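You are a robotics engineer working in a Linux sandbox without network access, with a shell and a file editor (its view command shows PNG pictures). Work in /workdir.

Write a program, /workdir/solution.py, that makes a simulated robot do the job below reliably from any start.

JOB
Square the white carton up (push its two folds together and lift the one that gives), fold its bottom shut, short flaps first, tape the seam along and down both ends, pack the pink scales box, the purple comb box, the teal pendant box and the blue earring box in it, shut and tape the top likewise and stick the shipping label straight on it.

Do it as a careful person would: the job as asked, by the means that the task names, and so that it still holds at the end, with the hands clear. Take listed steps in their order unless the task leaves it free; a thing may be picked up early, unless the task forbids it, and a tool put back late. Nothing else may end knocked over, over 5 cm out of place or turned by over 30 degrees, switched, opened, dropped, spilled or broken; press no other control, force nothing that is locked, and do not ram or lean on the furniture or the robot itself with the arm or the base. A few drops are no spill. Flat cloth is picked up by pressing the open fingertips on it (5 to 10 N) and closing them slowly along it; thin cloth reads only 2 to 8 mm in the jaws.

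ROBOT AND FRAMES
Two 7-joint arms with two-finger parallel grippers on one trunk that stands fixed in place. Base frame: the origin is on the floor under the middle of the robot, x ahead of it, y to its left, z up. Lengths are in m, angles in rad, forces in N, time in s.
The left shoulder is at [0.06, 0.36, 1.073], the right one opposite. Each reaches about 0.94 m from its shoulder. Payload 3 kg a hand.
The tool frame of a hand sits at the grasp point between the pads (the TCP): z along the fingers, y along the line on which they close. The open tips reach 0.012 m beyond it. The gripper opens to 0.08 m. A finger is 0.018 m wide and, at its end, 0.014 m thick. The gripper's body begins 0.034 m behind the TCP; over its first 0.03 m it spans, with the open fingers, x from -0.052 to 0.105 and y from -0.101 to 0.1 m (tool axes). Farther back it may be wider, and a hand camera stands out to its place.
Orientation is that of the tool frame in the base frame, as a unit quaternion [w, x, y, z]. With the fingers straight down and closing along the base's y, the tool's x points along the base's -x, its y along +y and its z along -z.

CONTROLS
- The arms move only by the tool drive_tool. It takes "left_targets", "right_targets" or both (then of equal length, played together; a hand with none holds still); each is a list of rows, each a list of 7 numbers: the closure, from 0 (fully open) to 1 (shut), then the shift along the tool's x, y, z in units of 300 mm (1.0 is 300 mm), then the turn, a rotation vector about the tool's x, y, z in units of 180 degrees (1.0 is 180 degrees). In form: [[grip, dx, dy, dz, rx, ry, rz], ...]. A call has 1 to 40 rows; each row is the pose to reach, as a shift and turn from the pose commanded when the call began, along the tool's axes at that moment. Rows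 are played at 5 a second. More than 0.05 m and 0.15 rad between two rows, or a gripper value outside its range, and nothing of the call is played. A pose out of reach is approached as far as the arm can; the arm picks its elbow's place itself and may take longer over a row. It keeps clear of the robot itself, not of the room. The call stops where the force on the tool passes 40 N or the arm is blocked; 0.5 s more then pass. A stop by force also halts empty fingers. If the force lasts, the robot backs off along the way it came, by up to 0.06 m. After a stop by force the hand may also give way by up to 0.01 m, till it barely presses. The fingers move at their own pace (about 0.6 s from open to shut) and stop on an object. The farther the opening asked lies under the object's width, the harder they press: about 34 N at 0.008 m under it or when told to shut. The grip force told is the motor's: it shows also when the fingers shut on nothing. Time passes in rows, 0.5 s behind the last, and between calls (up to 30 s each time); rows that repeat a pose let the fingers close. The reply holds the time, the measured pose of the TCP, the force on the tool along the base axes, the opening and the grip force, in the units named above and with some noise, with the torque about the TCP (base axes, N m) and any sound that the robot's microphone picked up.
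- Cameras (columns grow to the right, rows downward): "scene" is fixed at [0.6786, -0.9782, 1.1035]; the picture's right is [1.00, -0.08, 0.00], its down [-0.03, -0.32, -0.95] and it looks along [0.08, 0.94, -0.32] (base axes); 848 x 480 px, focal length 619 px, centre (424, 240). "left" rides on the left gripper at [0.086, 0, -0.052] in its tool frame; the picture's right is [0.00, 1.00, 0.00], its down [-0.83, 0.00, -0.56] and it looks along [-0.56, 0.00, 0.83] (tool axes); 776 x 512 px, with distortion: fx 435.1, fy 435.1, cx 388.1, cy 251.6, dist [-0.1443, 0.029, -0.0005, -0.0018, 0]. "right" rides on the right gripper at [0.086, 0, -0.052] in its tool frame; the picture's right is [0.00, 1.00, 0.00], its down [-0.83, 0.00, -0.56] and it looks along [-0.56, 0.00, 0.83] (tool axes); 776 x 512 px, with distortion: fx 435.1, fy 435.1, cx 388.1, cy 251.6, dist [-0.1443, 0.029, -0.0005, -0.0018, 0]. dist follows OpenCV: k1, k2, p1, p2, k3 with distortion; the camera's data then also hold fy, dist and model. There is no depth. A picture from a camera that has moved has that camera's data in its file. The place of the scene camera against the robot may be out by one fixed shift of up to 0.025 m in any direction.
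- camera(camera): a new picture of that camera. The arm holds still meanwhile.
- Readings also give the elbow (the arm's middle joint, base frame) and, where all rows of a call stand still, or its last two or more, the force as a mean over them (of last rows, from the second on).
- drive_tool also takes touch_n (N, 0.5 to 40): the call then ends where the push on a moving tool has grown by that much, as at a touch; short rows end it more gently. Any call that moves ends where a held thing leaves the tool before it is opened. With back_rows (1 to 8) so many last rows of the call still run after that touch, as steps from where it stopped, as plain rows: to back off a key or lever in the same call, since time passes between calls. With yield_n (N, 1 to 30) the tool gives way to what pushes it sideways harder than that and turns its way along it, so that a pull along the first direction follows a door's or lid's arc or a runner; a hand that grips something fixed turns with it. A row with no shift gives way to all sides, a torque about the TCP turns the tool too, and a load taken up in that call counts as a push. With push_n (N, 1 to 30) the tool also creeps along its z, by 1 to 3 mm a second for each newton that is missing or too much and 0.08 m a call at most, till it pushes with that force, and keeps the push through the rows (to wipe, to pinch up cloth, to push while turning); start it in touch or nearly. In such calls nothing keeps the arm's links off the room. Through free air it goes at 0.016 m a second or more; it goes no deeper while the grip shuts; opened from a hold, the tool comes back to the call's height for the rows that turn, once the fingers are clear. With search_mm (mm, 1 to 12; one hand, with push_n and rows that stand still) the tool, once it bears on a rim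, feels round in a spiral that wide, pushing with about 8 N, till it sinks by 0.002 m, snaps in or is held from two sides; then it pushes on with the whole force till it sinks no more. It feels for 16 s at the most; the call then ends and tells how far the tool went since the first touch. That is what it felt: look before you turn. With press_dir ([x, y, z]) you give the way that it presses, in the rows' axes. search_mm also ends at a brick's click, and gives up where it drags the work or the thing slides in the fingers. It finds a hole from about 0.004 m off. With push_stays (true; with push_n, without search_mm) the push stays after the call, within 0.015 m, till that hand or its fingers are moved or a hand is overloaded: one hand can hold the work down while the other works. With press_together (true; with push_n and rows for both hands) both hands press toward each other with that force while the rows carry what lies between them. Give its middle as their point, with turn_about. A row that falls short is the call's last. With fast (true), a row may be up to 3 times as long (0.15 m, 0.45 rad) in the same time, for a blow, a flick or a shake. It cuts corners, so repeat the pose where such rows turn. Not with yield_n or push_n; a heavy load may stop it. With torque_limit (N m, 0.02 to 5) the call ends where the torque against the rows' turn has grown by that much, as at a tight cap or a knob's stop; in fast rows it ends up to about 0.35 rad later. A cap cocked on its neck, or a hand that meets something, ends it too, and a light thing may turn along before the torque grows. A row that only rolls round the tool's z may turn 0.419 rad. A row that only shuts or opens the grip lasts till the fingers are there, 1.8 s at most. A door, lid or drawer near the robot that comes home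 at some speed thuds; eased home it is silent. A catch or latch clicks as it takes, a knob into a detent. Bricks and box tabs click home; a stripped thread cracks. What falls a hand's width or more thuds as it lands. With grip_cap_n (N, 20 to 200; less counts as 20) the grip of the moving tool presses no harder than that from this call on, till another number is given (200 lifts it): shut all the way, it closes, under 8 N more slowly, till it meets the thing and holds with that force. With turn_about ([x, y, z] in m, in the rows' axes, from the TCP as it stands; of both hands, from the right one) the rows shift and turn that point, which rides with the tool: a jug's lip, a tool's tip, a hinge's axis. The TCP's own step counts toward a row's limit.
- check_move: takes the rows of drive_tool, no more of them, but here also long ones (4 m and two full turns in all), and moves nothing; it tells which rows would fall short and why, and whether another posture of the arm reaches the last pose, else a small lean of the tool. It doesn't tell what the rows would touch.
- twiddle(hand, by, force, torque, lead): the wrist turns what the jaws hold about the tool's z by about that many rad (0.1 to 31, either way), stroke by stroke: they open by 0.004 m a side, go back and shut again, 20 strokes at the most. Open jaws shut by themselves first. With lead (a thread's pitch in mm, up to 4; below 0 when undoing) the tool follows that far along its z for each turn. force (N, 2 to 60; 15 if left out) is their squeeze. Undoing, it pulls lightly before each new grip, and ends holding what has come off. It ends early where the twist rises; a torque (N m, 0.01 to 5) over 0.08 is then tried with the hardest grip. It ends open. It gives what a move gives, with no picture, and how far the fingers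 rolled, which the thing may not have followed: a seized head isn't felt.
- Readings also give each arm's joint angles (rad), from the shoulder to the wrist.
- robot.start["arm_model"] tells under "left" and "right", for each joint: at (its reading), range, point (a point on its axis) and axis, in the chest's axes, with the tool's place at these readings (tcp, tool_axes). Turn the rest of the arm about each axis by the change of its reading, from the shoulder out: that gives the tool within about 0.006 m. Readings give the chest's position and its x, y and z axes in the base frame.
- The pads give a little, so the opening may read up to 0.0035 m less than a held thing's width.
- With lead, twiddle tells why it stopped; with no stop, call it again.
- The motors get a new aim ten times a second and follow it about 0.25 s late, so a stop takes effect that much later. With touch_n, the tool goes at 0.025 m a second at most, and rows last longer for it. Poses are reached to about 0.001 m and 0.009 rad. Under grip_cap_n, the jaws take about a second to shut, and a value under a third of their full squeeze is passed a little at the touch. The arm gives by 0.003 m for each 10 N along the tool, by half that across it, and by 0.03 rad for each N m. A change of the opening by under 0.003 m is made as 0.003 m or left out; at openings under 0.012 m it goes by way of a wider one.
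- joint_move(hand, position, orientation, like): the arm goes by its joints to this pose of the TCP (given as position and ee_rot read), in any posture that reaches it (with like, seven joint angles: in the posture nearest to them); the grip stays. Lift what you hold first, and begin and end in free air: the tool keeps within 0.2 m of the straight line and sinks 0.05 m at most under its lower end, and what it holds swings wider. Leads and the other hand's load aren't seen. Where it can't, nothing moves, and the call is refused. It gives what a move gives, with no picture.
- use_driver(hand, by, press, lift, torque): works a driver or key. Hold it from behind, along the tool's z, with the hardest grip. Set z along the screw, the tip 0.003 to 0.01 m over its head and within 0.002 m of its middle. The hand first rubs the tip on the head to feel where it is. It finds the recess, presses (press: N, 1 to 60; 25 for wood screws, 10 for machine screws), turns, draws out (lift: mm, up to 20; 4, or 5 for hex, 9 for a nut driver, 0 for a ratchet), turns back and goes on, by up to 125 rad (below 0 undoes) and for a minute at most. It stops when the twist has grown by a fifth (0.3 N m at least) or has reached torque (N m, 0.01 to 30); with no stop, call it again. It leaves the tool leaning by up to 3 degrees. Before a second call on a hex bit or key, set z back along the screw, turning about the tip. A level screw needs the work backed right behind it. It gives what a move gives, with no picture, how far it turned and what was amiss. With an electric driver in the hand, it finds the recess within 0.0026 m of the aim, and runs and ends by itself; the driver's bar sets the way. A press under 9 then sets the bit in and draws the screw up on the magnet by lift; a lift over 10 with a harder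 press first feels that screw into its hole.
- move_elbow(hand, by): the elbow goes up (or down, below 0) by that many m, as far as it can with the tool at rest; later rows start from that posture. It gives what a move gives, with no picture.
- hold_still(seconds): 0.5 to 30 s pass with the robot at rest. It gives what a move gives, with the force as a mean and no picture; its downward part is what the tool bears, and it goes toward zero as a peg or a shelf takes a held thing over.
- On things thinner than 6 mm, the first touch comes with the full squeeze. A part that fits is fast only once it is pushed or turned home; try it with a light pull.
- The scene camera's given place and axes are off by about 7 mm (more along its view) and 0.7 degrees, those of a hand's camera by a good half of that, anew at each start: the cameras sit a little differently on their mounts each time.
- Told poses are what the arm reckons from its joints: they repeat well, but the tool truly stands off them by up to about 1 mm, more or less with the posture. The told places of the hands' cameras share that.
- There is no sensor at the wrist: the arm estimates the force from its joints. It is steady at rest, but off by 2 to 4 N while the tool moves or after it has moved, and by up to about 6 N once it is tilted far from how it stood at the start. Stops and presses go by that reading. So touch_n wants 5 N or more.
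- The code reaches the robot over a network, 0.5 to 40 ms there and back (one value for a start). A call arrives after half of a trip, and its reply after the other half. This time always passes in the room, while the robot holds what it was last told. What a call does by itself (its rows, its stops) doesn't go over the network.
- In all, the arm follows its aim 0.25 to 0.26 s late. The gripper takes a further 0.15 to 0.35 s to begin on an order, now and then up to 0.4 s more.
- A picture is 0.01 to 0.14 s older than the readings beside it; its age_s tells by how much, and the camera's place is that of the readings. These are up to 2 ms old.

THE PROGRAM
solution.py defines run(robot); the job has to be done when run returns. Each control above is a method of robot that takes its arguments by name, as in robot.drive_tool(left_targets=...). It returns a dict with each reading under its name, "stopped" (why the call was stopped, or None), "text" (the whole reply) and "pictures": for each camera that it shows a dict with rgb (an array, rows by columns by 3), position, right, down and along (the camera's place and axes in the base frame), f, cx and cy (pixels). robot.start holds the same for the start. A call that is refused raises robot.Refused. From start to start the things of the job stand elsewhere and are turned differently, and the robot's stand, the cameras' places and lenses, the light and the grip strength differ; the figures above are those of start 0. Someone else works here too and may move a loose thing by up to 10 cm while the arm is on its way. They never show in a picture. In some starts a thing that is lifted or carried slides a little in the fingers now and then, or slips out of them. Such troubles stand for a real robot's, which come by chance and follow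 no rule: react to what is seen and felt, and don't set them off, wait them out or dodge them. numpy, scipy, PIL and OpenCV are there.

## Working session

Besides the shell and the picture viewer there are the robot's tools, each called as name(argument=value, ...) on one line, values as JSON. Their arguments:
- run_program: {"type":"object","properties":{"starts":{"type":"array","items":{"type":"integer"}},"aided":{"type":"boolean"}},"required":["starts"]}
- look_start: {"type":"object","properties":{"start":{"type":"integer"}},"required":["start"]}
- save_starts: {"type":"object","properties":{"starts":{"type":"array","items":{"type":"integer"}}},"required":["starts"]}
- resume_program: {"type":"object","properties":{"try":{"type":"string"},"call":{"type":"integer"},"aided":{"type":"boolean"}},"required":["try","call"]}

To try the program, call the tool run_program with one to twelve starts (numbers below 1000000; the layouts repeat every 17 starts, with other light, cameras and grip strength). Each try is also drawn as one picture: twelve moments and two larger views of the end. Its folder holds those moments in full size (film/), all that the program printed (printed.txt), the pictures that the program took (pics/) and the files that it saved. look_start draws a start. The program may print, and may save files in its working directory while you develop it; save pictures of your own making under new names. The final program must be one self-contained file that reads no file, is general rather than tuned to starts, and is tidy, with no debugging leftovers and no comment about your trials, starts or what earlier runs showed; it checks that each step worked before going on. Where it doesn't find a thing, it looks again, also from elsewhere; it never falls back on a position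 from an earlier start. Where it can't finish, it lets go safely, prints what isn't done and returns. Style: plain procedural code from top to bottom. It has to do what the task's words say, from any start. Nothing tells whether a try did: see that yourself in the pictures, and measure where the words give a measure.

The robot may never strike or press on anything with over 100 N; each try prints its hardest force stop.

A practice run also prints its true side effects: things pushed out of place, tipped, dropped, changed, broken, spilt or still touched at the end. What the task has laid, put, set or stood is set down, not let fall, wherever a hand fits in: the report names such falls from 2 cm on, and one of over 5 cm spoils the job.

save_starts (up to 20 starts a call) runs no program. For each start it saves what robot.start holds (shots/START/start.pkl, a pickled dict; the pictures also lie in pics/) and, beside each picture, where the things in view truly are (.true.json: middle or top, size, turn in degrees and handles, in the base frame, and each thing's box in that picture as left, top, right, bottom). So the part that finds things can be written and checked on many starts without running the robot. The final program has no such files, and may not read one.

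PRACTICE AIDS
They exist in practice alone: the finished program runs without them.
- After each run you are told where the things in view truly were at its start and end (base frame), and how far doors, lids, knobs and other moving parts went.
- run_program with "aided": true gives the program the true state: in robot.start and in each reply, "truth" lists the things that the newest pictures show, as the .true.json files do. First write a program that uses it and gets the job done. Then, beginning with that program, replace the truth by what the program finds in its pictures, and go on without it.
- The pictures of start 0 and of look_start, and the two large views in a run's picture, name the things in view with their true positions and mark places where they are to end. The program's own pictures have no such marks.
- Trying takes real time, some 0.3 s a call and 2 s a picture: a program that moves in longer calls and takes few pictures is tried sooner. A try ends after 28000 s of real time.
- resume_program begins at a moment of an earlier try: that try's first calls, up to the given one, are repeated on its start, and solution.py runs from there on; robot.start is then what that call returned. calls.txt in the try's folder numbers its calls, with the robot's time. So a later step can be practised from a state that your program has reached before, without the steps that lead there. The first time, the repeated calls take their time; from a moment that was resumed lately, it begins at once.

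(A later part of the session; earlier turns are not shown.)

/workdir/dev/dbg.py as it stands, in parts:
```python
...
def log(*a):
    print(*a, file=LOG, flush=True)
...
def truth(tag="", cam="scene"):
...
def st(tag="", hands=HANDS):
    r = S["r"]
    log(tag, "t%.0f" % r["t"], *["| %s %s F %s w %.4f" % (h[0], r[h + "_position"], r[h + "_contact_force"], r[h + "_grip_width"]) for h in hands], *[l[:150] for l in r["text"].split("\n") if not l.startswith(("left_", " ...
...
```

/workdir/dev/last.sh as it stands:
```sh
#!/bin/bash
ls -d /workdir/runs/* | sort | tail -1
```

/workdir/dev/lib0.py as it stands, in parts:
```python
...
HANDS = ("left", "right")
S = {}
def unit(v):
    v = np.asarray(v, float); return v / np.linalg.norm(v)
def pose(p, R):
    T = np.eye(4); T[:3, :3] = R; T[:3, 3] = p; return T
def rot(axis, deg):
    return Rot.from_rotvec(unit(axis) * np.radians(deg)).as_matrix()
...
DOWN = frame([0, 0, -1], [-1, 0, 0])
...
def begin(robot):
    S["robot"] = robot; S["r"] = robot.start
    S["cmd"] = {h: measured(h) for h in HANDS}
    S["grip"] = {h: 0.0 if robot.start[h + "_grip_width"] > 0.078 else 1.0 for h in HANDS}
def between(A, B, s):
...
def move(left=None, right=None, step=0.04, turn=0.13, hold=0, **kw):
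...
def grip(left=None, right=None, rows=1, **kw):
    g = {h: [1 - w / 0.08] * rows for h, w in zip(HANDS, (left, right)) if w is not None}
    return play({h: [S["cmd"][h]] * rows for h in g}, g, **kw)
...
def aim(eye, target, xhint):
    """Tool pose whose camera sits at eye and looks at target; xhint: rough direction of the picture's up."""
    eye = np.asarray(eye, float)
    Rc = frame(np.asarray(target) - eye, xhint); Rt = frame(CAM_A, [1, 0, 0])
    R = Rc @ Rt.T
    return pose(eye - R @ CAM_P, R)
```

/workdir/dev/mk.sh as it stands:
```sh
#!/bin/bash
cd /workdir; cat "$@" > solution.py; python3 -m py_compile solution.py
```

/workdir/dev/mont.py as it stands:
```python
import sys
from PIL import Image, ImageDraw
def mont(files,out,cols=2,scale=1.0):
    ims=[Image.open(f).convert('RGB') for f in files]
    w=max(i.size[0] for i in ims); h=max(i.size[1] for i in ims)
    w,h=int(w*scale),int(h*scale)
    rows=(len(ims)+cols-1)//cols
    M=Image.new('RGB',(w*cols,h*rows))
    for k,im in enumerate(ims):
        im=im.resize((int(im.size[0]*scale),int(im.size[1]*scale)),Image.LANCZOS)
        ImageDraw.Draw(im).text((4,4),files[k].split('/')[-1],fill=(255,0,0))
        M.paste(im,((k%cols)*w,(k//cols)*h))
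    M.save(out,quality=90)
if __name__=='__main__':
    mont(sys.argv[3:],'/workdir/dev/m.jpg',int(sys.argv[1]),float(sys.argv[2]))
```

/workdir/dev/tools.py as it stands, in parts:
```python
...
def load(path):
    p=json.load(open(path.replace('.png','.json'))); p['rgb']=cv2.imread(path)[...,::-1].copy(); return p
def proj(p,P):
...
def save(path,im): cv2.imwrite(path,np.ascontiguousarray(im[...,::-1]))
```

```bash
cd /workdir; R=$(dev/last.sh); cat $R/log.txt; python3 dev/mont.py 4 0.5 $R/v*.png
```

```text
th 110 be 36 t37 | l [0.725, 0.0134, 0.8841] F [-1.7, 2.8, -0.3] w 0.0000 | r [0.7249, -0.2437, 0.9043] F [-0.1, -1.6, -0.3] w 0.0000
  #1 110 [0.726, -0.1, 0.813] yaw -84.0 tilt 36 Bb=0.0 Bw=63.5 ft=0.1 lb=0.0 lt=0.0 lw=116.5 rb=-0.0 rt=-0.0 rw=116.5 
th 100 be 30 t39 | l [0.7252, 0.0272, 0.8639] F [-1.0, 3.2, -0.5] w 0.0000 | r [0.7248, -0.2551, 0.9013] F [-0.3, -0.9, 1.4] w 0.0000
  #2 100 [0.726, -0.094, 0.802] yaw -84.0 tilt 30 Bb=0.0 Bw=74.1 ft=0.1 lb=0.0 lt=0.0 lw=105.9 rb=-0.0 rt=-0.0 rw=105.9 
th 90 be 24 t41 | l [0.7253, 0.039, 0.8427] F [-0.6, 2.3, -1.0] w 0.0000 | r [0.7249, -0.2647, 0.8967] F [-1.6, -1.4, 0.8] w 0.0000
  #3 90 [0.726, -0.087, 0.791] yaw -84.0 tilt 24 Bb=0.0 Bw=84.5 ft=0.1 lb=0.0 lt=0.0 lw=95.5 rb=-0.0 rt=-0.0 rw=95.5 
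th 80 be 18 t42 | l [0.7253, 0.048, 0.8196] F [-0.8, 2.1, -1.1] w 0.0000 | r [0.7253, -0.2757, 0.8923] F [-0.3, -1.6, 2.2] w 0.0000
  #4 80 [0.726, -0.083, 0.778] yaw -85.0 tilt 18 Bb=0.0 Bw=94.9 ft=0.1 lb=0.0 lt=0.0 lw=85.1 rb=-0.0 rt=-0.0 rw=85.1 
th 70 be 12 t44 | l [0.7247, 0.055, 0.7959] F [-0.2, 2.7, -0.9] w 0.0000 | r [0.7249, -0.285, 0.8871] F [0.0, 0.1, 1.1] w 0.0000
  #5 70 [0.725, -0.08, 0.766] yaw -85.0 tilt 12 Bb=0.0 Bw=104.7 ft=0.1 lb=0.0 lt=0.0 lw=75.3 rb=-0.0 rt=-0.0 rw=75.3 
th 60 be 6 t46 | l [0.7254, 0.0589, 0.7719] F [-0.6, 2.5, -0.2] w 0.0000 | r [0.7248, -0.2934, 0.8813] F [0.1, 0.9, 0.3] w 0.0000
  #6 60 [0.725, -0.078, 0.742] yaw -85.0 tilt 0 Bb=0.0 Bw=119.4 ft=0.0 lb=0.0 lt=0.0 lw=60.6 rb=-0.0 rt=-0.0 rw=60.6 
th 50 be 2 t48 | l [0.7254, 0.0601, 0.7562] F [-1.1, 2.0, -0.6] w 0.0000 | r [0.7249, -0.3068, 0.8709] F [0.1, -0.5, 1.3] w 0.0000
  #7 50 [0.725, -0.078, 0.742] yaw -85.0 tilt 0 Bb=0.0 Bw=121.5 ft=0.0 lb=0.0 lt=0.0 lw=58.5 rb=-0.0 rt=-0.0 rw=58.5 
th 40 be 0 t49 | l [0.7255, 0.0595, 0.7544] F [-1.6, 1.2, 8.1] w 0.0000 | r [0.7242, -0.3231, 0.8553] F [-0.2, 1.0, 1.1] w 0.0000
  #8 40 [0.725, -0.078, 0.742] yaw -85.0 tilt 0 Bb=0.0 Bw=124.4 ft=0.0 lb=0.0 lt=0.0 lw=55.6 rb=-0.0 rt=-0.0 rw=55.6 
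```

View /workdir/dev/m.jpg

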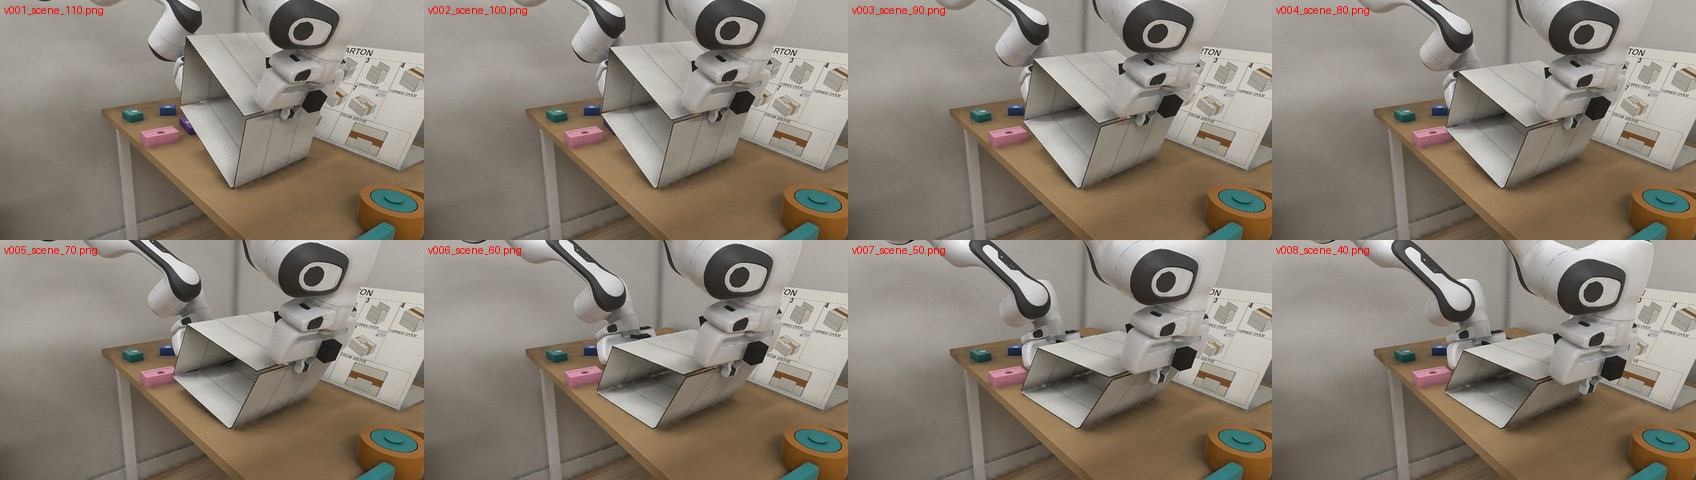

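```bash
cd /workdir
python3 - <<'E'
s=open('/workdir/dev/lib0.py').read()
s=s.replace('''S["grip"] = {h: 0.0 if robot.start[h + "_grip_width"] > 0.078 else 1.0 for h in HANDS}''','''S["grip"] = {h: 1.0 if robot.start[h + "_grip_force"] > 10 else min(1, max(0, 1 - robot.start[h + "_grip_width"] / 0.08)) for h in HANDS}''')
open('/workdir/dev/lib0.py','w').write(s)
E
cat > dev/p.py <<'E'
def run(robot):
    begin(robot)
    G = pose([0.855, -0.553, 0.769], rot(Z, 4))
    H = pose([-0.058, -0.0165, 0], DOWN)
    grip(right=0.05)
    move(right=pose([0, 0, 0.1], np.eye(3)) @ G @ H)
    move(right=G @ H, step=0.015, hold=3); st("at", ["right"]); truth("at", "right")
    grip(right=0); st("grip", ["right"]); log(S["r"]["right_grip_force"])
    move(right=pose([0, 0, 0.1], np.eye(3)) @ G @ H, step=0.01, hold=5); st("up", ["right"]); log(S["r"]["right_wrist_torque"]); truth("up", "right"); truth("up")
    def gun(p, R): return pose(p, R) @ H
    move(right=gun([0.75, -0.55, 0.98], np.eye(3)))
    move(right=gun([0.72, -0.66, 0.98], rot(X, 45)))
    move(right=gun([0.70, -0.62, 0.99], rot(X, 72)), hold=3); st("show", ["right"]); truth("show")
    move(right=gun([0.72, -0.60, 0.98], np.eye(3)))
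    move(right=gun([0.62, -0.70, 0.99], rot(X, -100)), hold=3); st("show", ["right"]); truth("show")
    move(right=gun([0.66, -0.62, 0.98], rot(X, -20)))
    move(right=gun([0.66, -0.66, 0.98], rot(Z, -80)), hold=3); st("show", ["right"]); truth("show")
E
dev/mk.sh dev/lib0.py dev/dbg.py dev/p.py
```

```text
(no output)
```

run_program(starts=[0], aided=true)

```text
start 0: the program ran to its end; ended at 32 s after 18 calls; force stops 0; side effects: parcel gun is still touched; picture: runs/009_start0/film.png
truly, at the start (base frame, m): white carton middle [0.72, -0.217, 0.742], turned -93.0 degrees; pink scales box middle [0.696, -0.006, 0.756], turned -88.0 degrees; white carton inside top [0.676, -0.215, 0.828], turned -93.0 degrees; purple comb box middle [0.782, 0.021, 0.752], turned -83.0 degrees; teal pendant box middle [0.607, 0.011, 0.754], turned -93.0 degrees; blue earring box middle [0.684, 0.168, 0.755], turned 101.0 degrees; shipping label middle [0.897, 0.11, 0.815], turned -62.0 degrees; white carton front bottom flap middle [0.627, -0.213, 0.742], turned to 0.0 degrees (shut 90.0, open 0.0); white carton left bottom flap middle [0.632, -0.178, 0.749], turned to 0.0 degrees (shut 90.0, open 0.0); white carton back bottom flap middle [0.619, -0.382, 0.752], turned to 0.0 degrees (shut 90.0, open 0.0); white carton right bottom flap middle [0.621, -0.418, 0.745], turned to -0.0 degrees (shut 90.0, open 0.0); white carton left wall middle [0.722, -0.182, 0.749], turned to 2.0 degrees (shut 90.0, open 0.0); white carton back wall middle [0.713, -0.387, 0.752], turned to 178.0 degrees (shut 90.0, open 0.0); white carton right wall middle [0.711, -0.422, 0.745], turned to 2.0 degrees (shut 90.0, open 0.0); white carton left top flap middle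 [0.812, -0.186, 0.749], turned to 0.0 degrees (shut 90.0, open 0.0); white carton front top flap middle [0.814, -0.221, 0.742], turned to 0.0 degrees (shut 90.0, open 0.0)
truly, at the end (base frame, m): white carton middle [0.72, -0.217, 0.742], turned -93.0 degrees; pink scales box middle [0.696, -0.006, 0.756], turned -88.0 degrees; purple comb box middle [0.782, 0.021, 0.752], turned -83.0 degrees; teal pendant box middle [0.607, 0.011, 0.754], turned -93.0 degrees; blue earring box middle [0.684, 0.168, 0.755], turned 101.0 degrees; shipping label middle [0.897, 0.11, 0.815], turned -62.0 degrees; teal tape gun middle [0.66, -0.659, 0.971], turned -80.0 degrees; white carton right wall middle [0.711, -0.422, 0.745], turned to 2.0 degrees (shut 90.0, open 0.0); white carton back wall middle [0.713, -0.387, 0.752], turned to 178.0 degrees (shut 90.0, open 0.0); white carton right top flap middle [0.801, -0.426, 0.745], turned to -0.0 degrees (shut 90.0, open 0.0); white carton back top flap middle [0.806, -0.391, 0.752], turned to 0.0 degrees (shut 90.0, open 0.0)
truly, parts that move: white carton front bottom flap turns from 90 (shut) to 0 (open) degrees: 0 at the start, 0 to 0 on the way, 0 at the end; white carton left bottom flap turns from 90 (shut) to 0 (open) degrees: 0 at the start, 0 to 0 on the way, 0 at the end; white carton back bottom flap turns from 90 (shut) to 0 (open) degrees: 0 at the start, 0 to 0 on the way, 0 at the end; white carton right bottom flap turns from 90 (shut) to 0 (open) degrees: -0 at the start, -0 to -0 on the way, -0 at the end; white carton left wall turns from 90 (shut) to 0 (open) degrees: 2 at the start, 2 to 2 on the way, 2 at the end; white carton back wall turns from 90 (shut) to 0 (open) degrees: 178 at the start, 178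 to 178 on the way, 178 at the end; white carton right wall turns from 90 (shut) to 0 (open) degrees: 2 at the start, 2 to 2 on the way, 2 at the end; white carton left top flap turns from 90 (shut) to 0 (open) degrees: 0 at the start, 0 to 0 on the way, 0 at the end
```

```bash
cd /workdir; R=$(dev/last.sh); cat $R/log.txt; python3 dev/mont.py 2 1 $R/v*.png
```

```text
at t7 | r [0.7981, -0.5735, 0.7685] F [-0.9, 1.2, -1.8] w 0.0500
  #1 at [0.72, -0.217, 0.742] yaw -93.0 tilt 0 Bb=0.0 Bt=0.0 Bw=178.0 ft=0.0 lt=0.0 rb=-0.0 rt=-0.0 rw=2.0 gun [0.855, -0.553, 0.769] 4.0 0
grip t9 | r [0.7981, -0.5728, 0.7686] F [-0.1, 0.8, -0.7] w 0.0220
33.8
up t12 | r [0.7978, -0.5734, 0.8682] F [-0.3, -0.2, -8.5] w 0.0220
[-0.14, 0.18, 0.03]
  #2 up [0.72, -0.217, 0.742] yaw -93.0 tilt 0 Bb=0.0 Bt=0.0 Bw=178.0 ft=0.0 lt=0.0 rb=-0.0 rt=-0.0 rw=2.0 gun [0.855, -0.552, 0.868] 4.0 0
  #3 up [0.72, -0.217, 0.742] yaw -93.0 tilt 0 Bb=0.0 Bt=0.0 Bw=178.0 ft=0.0 lt=0.0 rb=-0.0 rt=-0.0 rw=2.0 gun [0.855, -0.552, 0.868] 4.0 0
show t19 | r [0.6418, -0.6245, 0.9745] F [-3.6, -0.7, -6.5] w 0.0220
  #4 show [0.72, -0.217, 0.742] yaw -93.0 tilt 0 Bb=0.0 Bt=0.0 Bw=178.0 rb=-0.0 rt=-0.0 rw=2.0 gun [0.7, -0.611, 0.988] 8.0 72
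show t26 | r [0.5622, -0.6969, 1.0056] F [-2.7, -0.5, -8.0] w 0.0220
  #5 show [0.72, -0.217, 0.742] yaw -93.0 tilt 0 Bw=178.0 rt=-0.0 rw=2.0 gun [0.62, -0.708, 0.99] -8.0 100
show t32 | r [0.6337, -0.6047, 0.9793] F [1.8, -0.6, -5.8] w 0.0220
  #6 show [0.72, -0.217, 0.742] yaw -93.0 tilt 0 Bt=0.0 Bw=178.0 rt=-0.0 rw=2.0 gun [0.66, -0.659, 0.971] -80.0 9
```

View /workdir/dev/m.jpg

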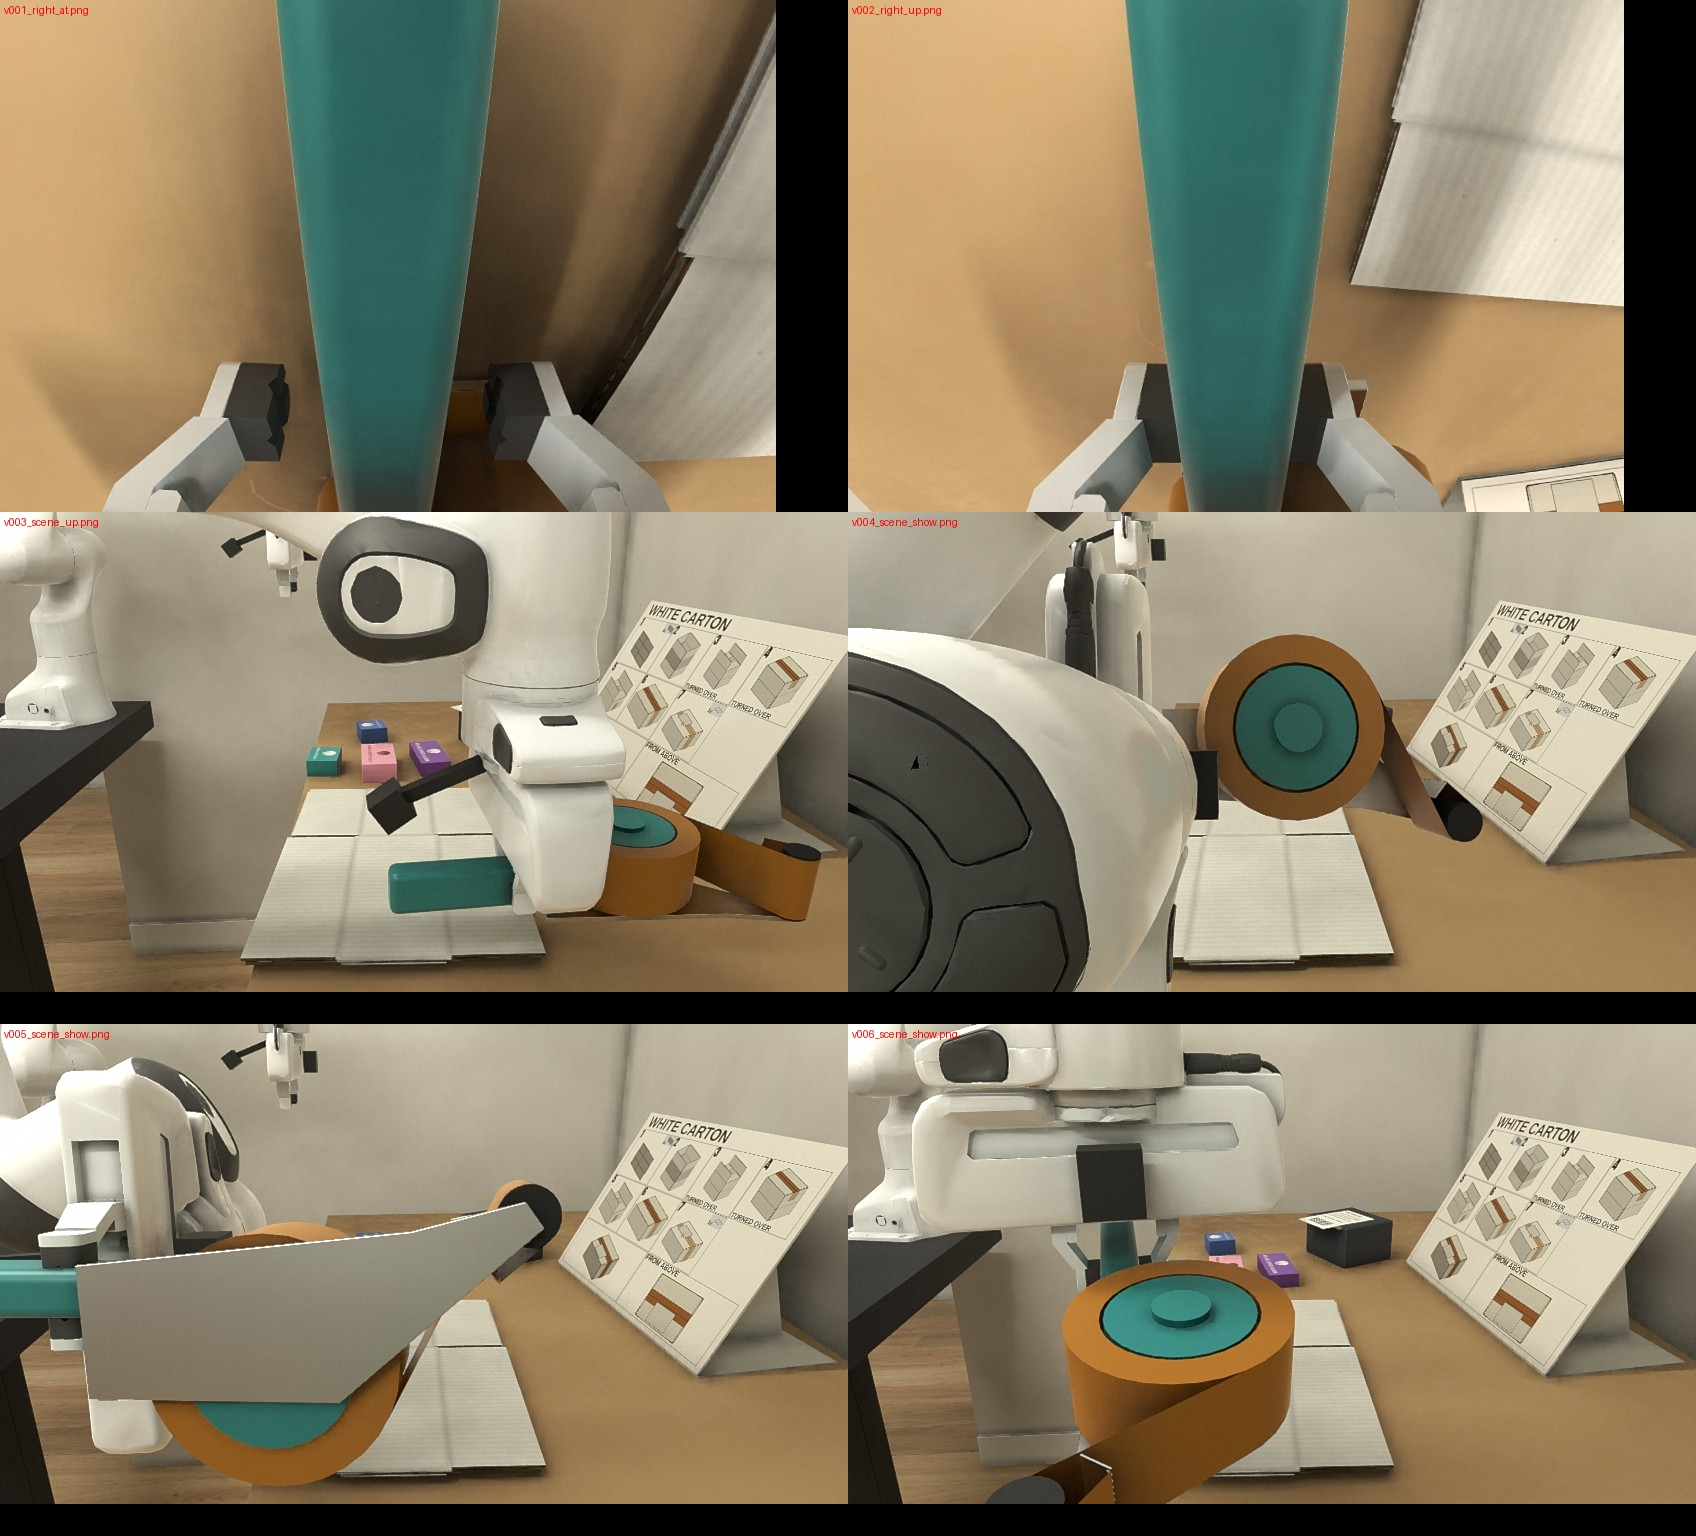

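```bash
cd /workdir; cat >> dev/tools.py <<'E'
def pose(p,R):
    T=np.eye(4);T[:3,:3]=R;T[:3,3]=p;return T
def rot(a,d): return Rot.from_rotvec(np.asarray(a,float)/np.linalg.norm(a)*np.radians(d)).as_matrix()
def plane(p,T,z,x0,x1,y0,y1,res,g=0.02):
    """view of plane z of frame T; x to the right, y up"""
    xs=np.arange(x0,x1,res); ys=np.arange(y1,y0,-res); Xg,Yg=np.meshgrid(xs,ys)
    P=np.stack([Xg,Yg,np.full_like(Xg,z)],-1)@T[:3,:3].T+T[:3,3]
    uv=np.nan_to_num(proj(p,P),nan=-10).astype(np.float32)
    im=cv2.remap(p['rgb'],uv[...,0],uv[...,1],cv2.INTER_CUBIC)
    if g:
        for x in np.arange(np.ceil(x0/g)*g,x1,g):
            u=min(int(round((x-x0)/res)),im.shape[1]-1); im[::4,u]=(255,0,0); cv2.putText(im,'%d'%round(x*1000),(u,10),0,0.35,(0,0,255))
        for y in np.arange(np.ceil(y0/g)*g,y1,g):
            v=min(int(round((y1-y)/res)),im.shape[0]-1); im[v,::4]=(255,0,0); cv2.putText(im,'%d'%round(y*1000),(0,v),0,0.35,(0,0,255))
    return im
E
python3 -c "
import sys; sys.path.insert(0,'dev')
from tools import *
R='runs/009_start0/'
H=pose([-0.058,-0.0165,0],np.diag([-1,1,-1.]))
o=[]
for f,z in [('v004_scene_show.png',0.025),('v005_scene_show.png',-0.029)]:
    p=load(R+f); G=np.array(p['hands']['right'])@np.linalg.inv(H)
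    o.append(plane(p,G,z,-0.06,0.18,-0.08,0.08,0.0003))
G=pose([0.855,-0.553,0.769],rot([0,0,1],4))
for f,z in [('runs/004_start0/v005_right_g2.png',0.025),('runs/004_start0/v004_right_g1.png',0.025)]:
    o.append(plane(load(f),G,z,-0.06,0.18,-0.08,0.08,0.0003))
save('dev/a.jpg',np.vstack([np.hstack(o[:2]),np.hstack(o[2:])]))
"
```

```text
(no output)
```

View /workdir/dev/a.jpg

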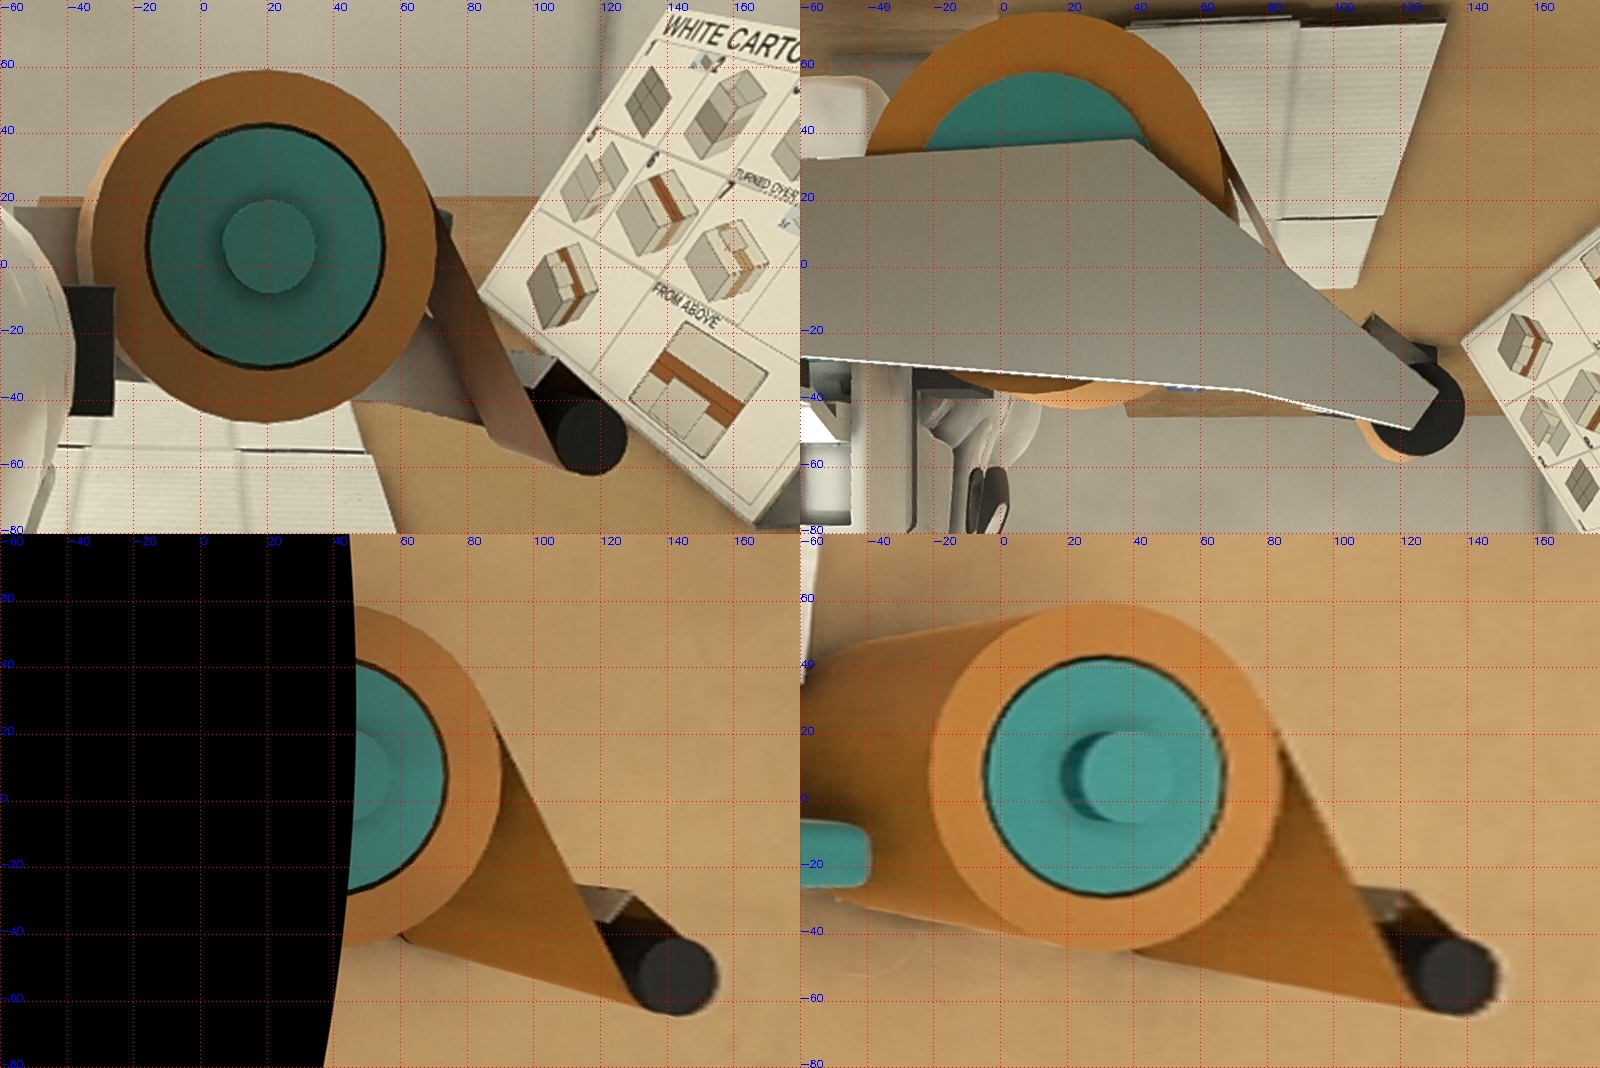

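```bash
cd /workdir
cat > dev/p.py <<'E'
def run(robot):
    begin(robot)
    G = pose([0.855, -0.553, 0.769], rot(Z, 4))
    H = pose([-0.050, -0.0165, 0], rot(Y, -7) @ DOWN)
    ROLLER = pose([0.1425, -0.0515, 0], np.eye(3))
    grip(right=0.05)
    move(right=pose([0, 0, 0.1], np.eye(3)) @ G @ H)
    move(right=G @ H, step=0.015, hold=3); st("at", ["right"])
    grip(right=0); st("grip", ["right"])
    move(right=pose([0, 0, 0.15], np.eye(3)) @ G @ H, step=0.02, hold=3); st("up", ["right"])
    def gun(p, t, a):
        t = unit(t); R = np.column_stack([-Z, -t, np.cross(Z, t)]) @ rot(Z, a)
        return pose(p, R) @ np.linalg.inv(ROLLER) @ H
    move(right=pose([0.66, -0.40, 0.98], rot(Z, 80)) @ H); st("turned", ["right"])
    t = -X
    move(right=gun([0.78, -0.33, 0.83], t, 0), hold=3); st("vertical", ["right"]); log(S["r"]["right_joint angles"])
    move(left=aim([0.66, -0.05, 0.90], [0.72, -0.33, 0.78], [0, 0, -1])); st("look", ["left"]); truth("above", "left")
    move(right=gun([0.78, -0.33, 0.775], t, 0), hold=3); st("near", ["right"])
    move(right=gun([0.78, -0.33, 0.74], t, 0), step=0.004, touch_n=8); st("touch", ["right"]); truth("touch", "left")
    p = (S["cmd"]["right"] @ np.linalg.inv(H) @ ROLLER)[:3, 3]; log(p)
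    for d in [0.01, 0.03, 0.06, 0.10]:
        move(right=gun(p + t * d, t, 0), step=0.008, hold=2); st("drag %.2f" % d, ["right"]); log(S["r"]["right_wrist_torque"])
    truth("dragged", "left")
    move(right=gun(p + t * 0.11 + 0.02 * Z, t, 0), step=0.008, hold=2); st("lift", ["right"]); truth("lift", "left")
E
dev/mk.sh dev/lib0.py dev/dbg.py dev/p.py
```

```text
(no output)
```

run_program(starts=[0], aided=true)

```text
start 0: the program ran to its end; ended at 27 s after 19 calls; force stops 0; side effects: parcel gun is still touched; picture: runs/010_start0/film.png
truly, at the start (base frame, m): white carton middle [0.72, -0.217, 0.742], turned -93.0 degrees; pink scales box middle [0.696, -0.006, 0.756], turned -88.0 degrees; white carton inside top [0.676, -0.215, 0.828], turned -93.0 degrees; purple comb box middle [0.782, 0.021, 0.752], turned -83.0 degrees; teal pendant box middle [0.607, 0.011, 0.754], turned -93.0 degrees; blue earring box middle [0.684, 0.168, 0.755], turned 101.0 degrees; shipping label middle [0.897, 0.11, 0.815], turned -62.0 degrees; white carton front bottom flap middle [0.627, -0.213, 0.742], turned to 0.0 degrees (shut 90.0, open 0.0); white carton left bottom flap middle [0.632, -0.178, 0.749], turned to 0.0 degrees (shut 90.0, open 0.0); white carton back bottom flap middle [0.619, -0.382, 0.752], turned to 0.0 degrees (shut 90.0, open 0.0); white carton right bottom flap middle [0.621, -0.418, 0.745], turned to -0.0 degrees (shut 90.0, open 0.0); white carton left wall middle [0.722, -0.182, 0.749], turned to 2.0 degrees (shut 90.0, open 0.0); white carton back wall middle [0.713, -0.387, 0.752], turned to 178.0 degrees (shut 90.0, open 0.0); white carton right wall middle [0.711, -0.422, 0.745], turned to 2.0 degrees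 (shut 90.0, open 0.0); white carton left top flap middle [0.812, -0.186, 0.749], turned to 0.0 degrees (shut 90.0, open 0.0); white carton front top flap middle [0.814, -0.221, 0.742], turned to 0.0 degrees (shut 90.0, open 0.0)
truly, at the end (base frame, m): pink scales box middle [0.696, -0.006, 0.756], turned -88.0 degrees; white carton inside top [0.676, -0.215, 0.828], turned -93.0 degrees; purple comb box middle [0.782, 0.021, 0.752], turned -83.0 degrees; teal pendant box middle [0.607, 0.011, 0.754], turned -93.0 degrees; blue earring box middle [0.684, 0.168, 0.755], turned 101.0 degrees; teal tape gun middle [0.743, -0.39, 0.974], turned 39.0 degrees; white carton left wall middle [0.722, -0.182, 0.749], turned to 2.0 degrees (shut 90.0, open 0.0); white carton left bottom flap middle [0.632, -0.178, 0.749], turned to 0.0 degrees (shut 90.0, open 0.0); white carton front bottom flap middle [0.627, -0.213, 0.742], turned to 0.0 degrees (shut 90.0, open 0.0); white carton left top flap middle [0.812, -0.186, 0.749], turned to 0.0 degrees (shut 90.0, open 0.0); white carton front top flap middle [0.814, -0.221, 0.742], turned to 0.0 degrees (shut 90.0, open 0.0); white carton back wall middle [0.713, -0.387, 0.752], turned to 178.0 degrees (shut 90.0, open 0.0); white carton right wall middle [0.711, -0.422, 0.745], turned to 2.0 degrees (shut 90.0, open 0.0); white carton back bottom flap middle [0.619, -0.382, 0.752], turned to 0.0 degrees (shut 90.0, open 0.0); white carton back top flap middle [0.806, -0.391, 0.752], turned to 0.0 degrees (shut 90.0, open 0.0); white carton right bottom flap middle [0.621, -0.418, 0.745], turned to -0.0 degrees (shut 90.0, open 0.0)
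truly, parts that move: white carton front bottom flap turns from 90 (shut) to 0 (open) degrees: 0 at the start, 0 to 0 on the way, 0 at the end; white carton left bottom flap turns from 90 (shut) to 0 (open) degrees: 0 at the start, 0 to 0 on the way, 0 at the end; white carton back bottom flap turns from 90 (shut) to 0 (open) degrees: 0 at the start, 0 to 0 on the way, 0 at the end; white carton right bottom flap turns from 90 (shut) to 0 (open) degrees: -0 at the start, -0 to -0 on the way, -0 at the end; white carton left wall turns from 90 (shut) to 0 (open) degrees: 2 at the start, 2 to 2 on the way, 2 at the end; white carton back wall turns from 90 (shut) to 0 (open) degrees: 178 at the start, 178 to 178 on the way, 178 at the end; white carton right wall turns from 90 (shut) to 0 (open) degrees: 2 at the start, 2 to 2 on the way, 2 at the end; white carton left top flap turns from 90 (shut) to 0 (open) degrees: 0 at the start, 0 to 0 on the way, 0 at the end
```

```bash
cd /workdir; R=$(dev/last.sh); cat $R/log.txt;  tail -12 $R/calls.txt | tr '\n' ';'; python3 dev/mont.py 2 0.9 $R/v*.png
```

```text
at t7 | r [0.8059, -0.5723, 0.7686] F [-0.9, -0.4, -1.4] w 0.0500
grip t8 | r [0.8058, -0.5724, 0.7686] F [-3.2, -0.3, 1.4] w 0.0220
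up t11 | r [0.8058, -0.573, 0.9185] F [-0.6, 0.4, -6.3] w 0.0220
turned t14 | r [0.6675, -0.4525, 0.9798] F [-0.8, -0.3, -6.2] w 0.0220
vertical t16 | r [0.7199, -0.406, 0.995] F [-0.6, 1.2, -4.7] w 0.0220 right hand out of reach, approached as far as the arm can: row 10 (row 10: the arm is stretched; short by 0.01 m and 0.122 rad)
[-0.25, 1.147, 0.204, 0.469, 0.215, 2.159, -0.548]
look t19 | l [0.6813, -0.1474, 0.9035] F [-2.3, 0.0, 0.7] w 0.0800
  #1 above [0.72, -0.217, 0.742] yaw -93.0 tilt 0 Bt=0.0 Bw=178.0 fb=0.0 ft=0.0 lb=0.0 lt=0.0 lw=2.0 rw=2.0 gun [0.753, -0.363, 0.988] 39.0 45
near t20 | r [0.7206, -0.4049, 0.9936] F [-2.3, -0.3, -5.2] w 0.0220 right hand out of reach, approached as far as the arm can: row 1 (row 1: the arm is stretched; short by 0.026 m and 0.0 rad)
touch t21 | r [0.7218, -0.4024, 0.9918] F [0.6, 0.1, -5.4] w 0.0220 right hand out of reach, approached as far as the arm can: row 2 (row 2: the arm is stretched; short by 0.005 m and 0.0 rad)
  #2 touch [0.72, -0.217, 0.742] yaw -93.0 tilt 0 Bt=0.0 Bw=178.0 fb=0.0 ft=0.0 lb=0.0 lt=0.0 lw=2.0 rw=2.0 gun [0.754, -0.36, 0.985] 39.0 45
[ 0.78 -0.33  0.74]
drag 0.01 t23 | r [0.7229, -0.4087, 0.9851] F [-0.9, -0.1, -4.9] w 0.0220
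[-0.54, 0.12, 0.01]
drag 0.03 t24 | r [0.7228, -0.4087, 0.9851] F [-0.9, -0.2, -5.1] w 0.0220 right hand out of reach, approached as far as the arm can: row 1 (row 1: the arm is stretched; short by 0.008 m and 0.0 rad)
[-0.51, 0.13, 0.01]
drag 0.06 t25 | r [0.7224, -0.4124, 0.9828] F [-0.2, 1.6, -5.7] w 0.0220 right hand out of reach, approached as far as the arm can: row 1 (row 1: the arm is stretched; short by 0.004 m and 0.0 rad)
[-0.59, 0.25, 0.11]
drag 0.10 t25 | r [0.7221, -0.4132, 0.981] F [0.2, 1.1, -5.5] w 0.0220 right hand out of reach, approached as far as the arm can: row 1 (row 1: the arm is stretched; short by 0.005 m and 0.0 rad)
[-0.51, 0.27, 0.1]
  #3 dragged [0.72, -0.217, 0.742] yaw -93.0 tilt 0 Bt=0.0 Bw=178.0 fb=0.0 ft=0.0 lb=0.0 lt=0.0 lw=2.0 rw=2.0 gun [0.754, -0.371, 0.974] 39.0 45
lift t27 | r [0.7103, -0.4326, 0.981] F [0.4, 0.9, -4.1] w 0.0220
  #4 lift [0.72, -0.217, 0.742] yaw -93.0 tilt 0 Bb=0.0 Bw=178.0 fb=0.0 ft=0.0 lb=0.0 lt=0.0 lw=2.0 rw=2.0 gun [0.743, -0.39, 0.974] 39.0 45
8 19.4 s drive_tool;9 19.5 s camera;10 20.3 s drive_tool;11 21.3 s drive_tool;12 21.3 s camera;13 23.2 s drive_tool;14 23.9 s drive_tool;15 24.7 s drive_tool;16 25.4 s drive_tool;17 25.4 s camera;18 27.0 s drive_tool;19 27.1 s camera;
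```

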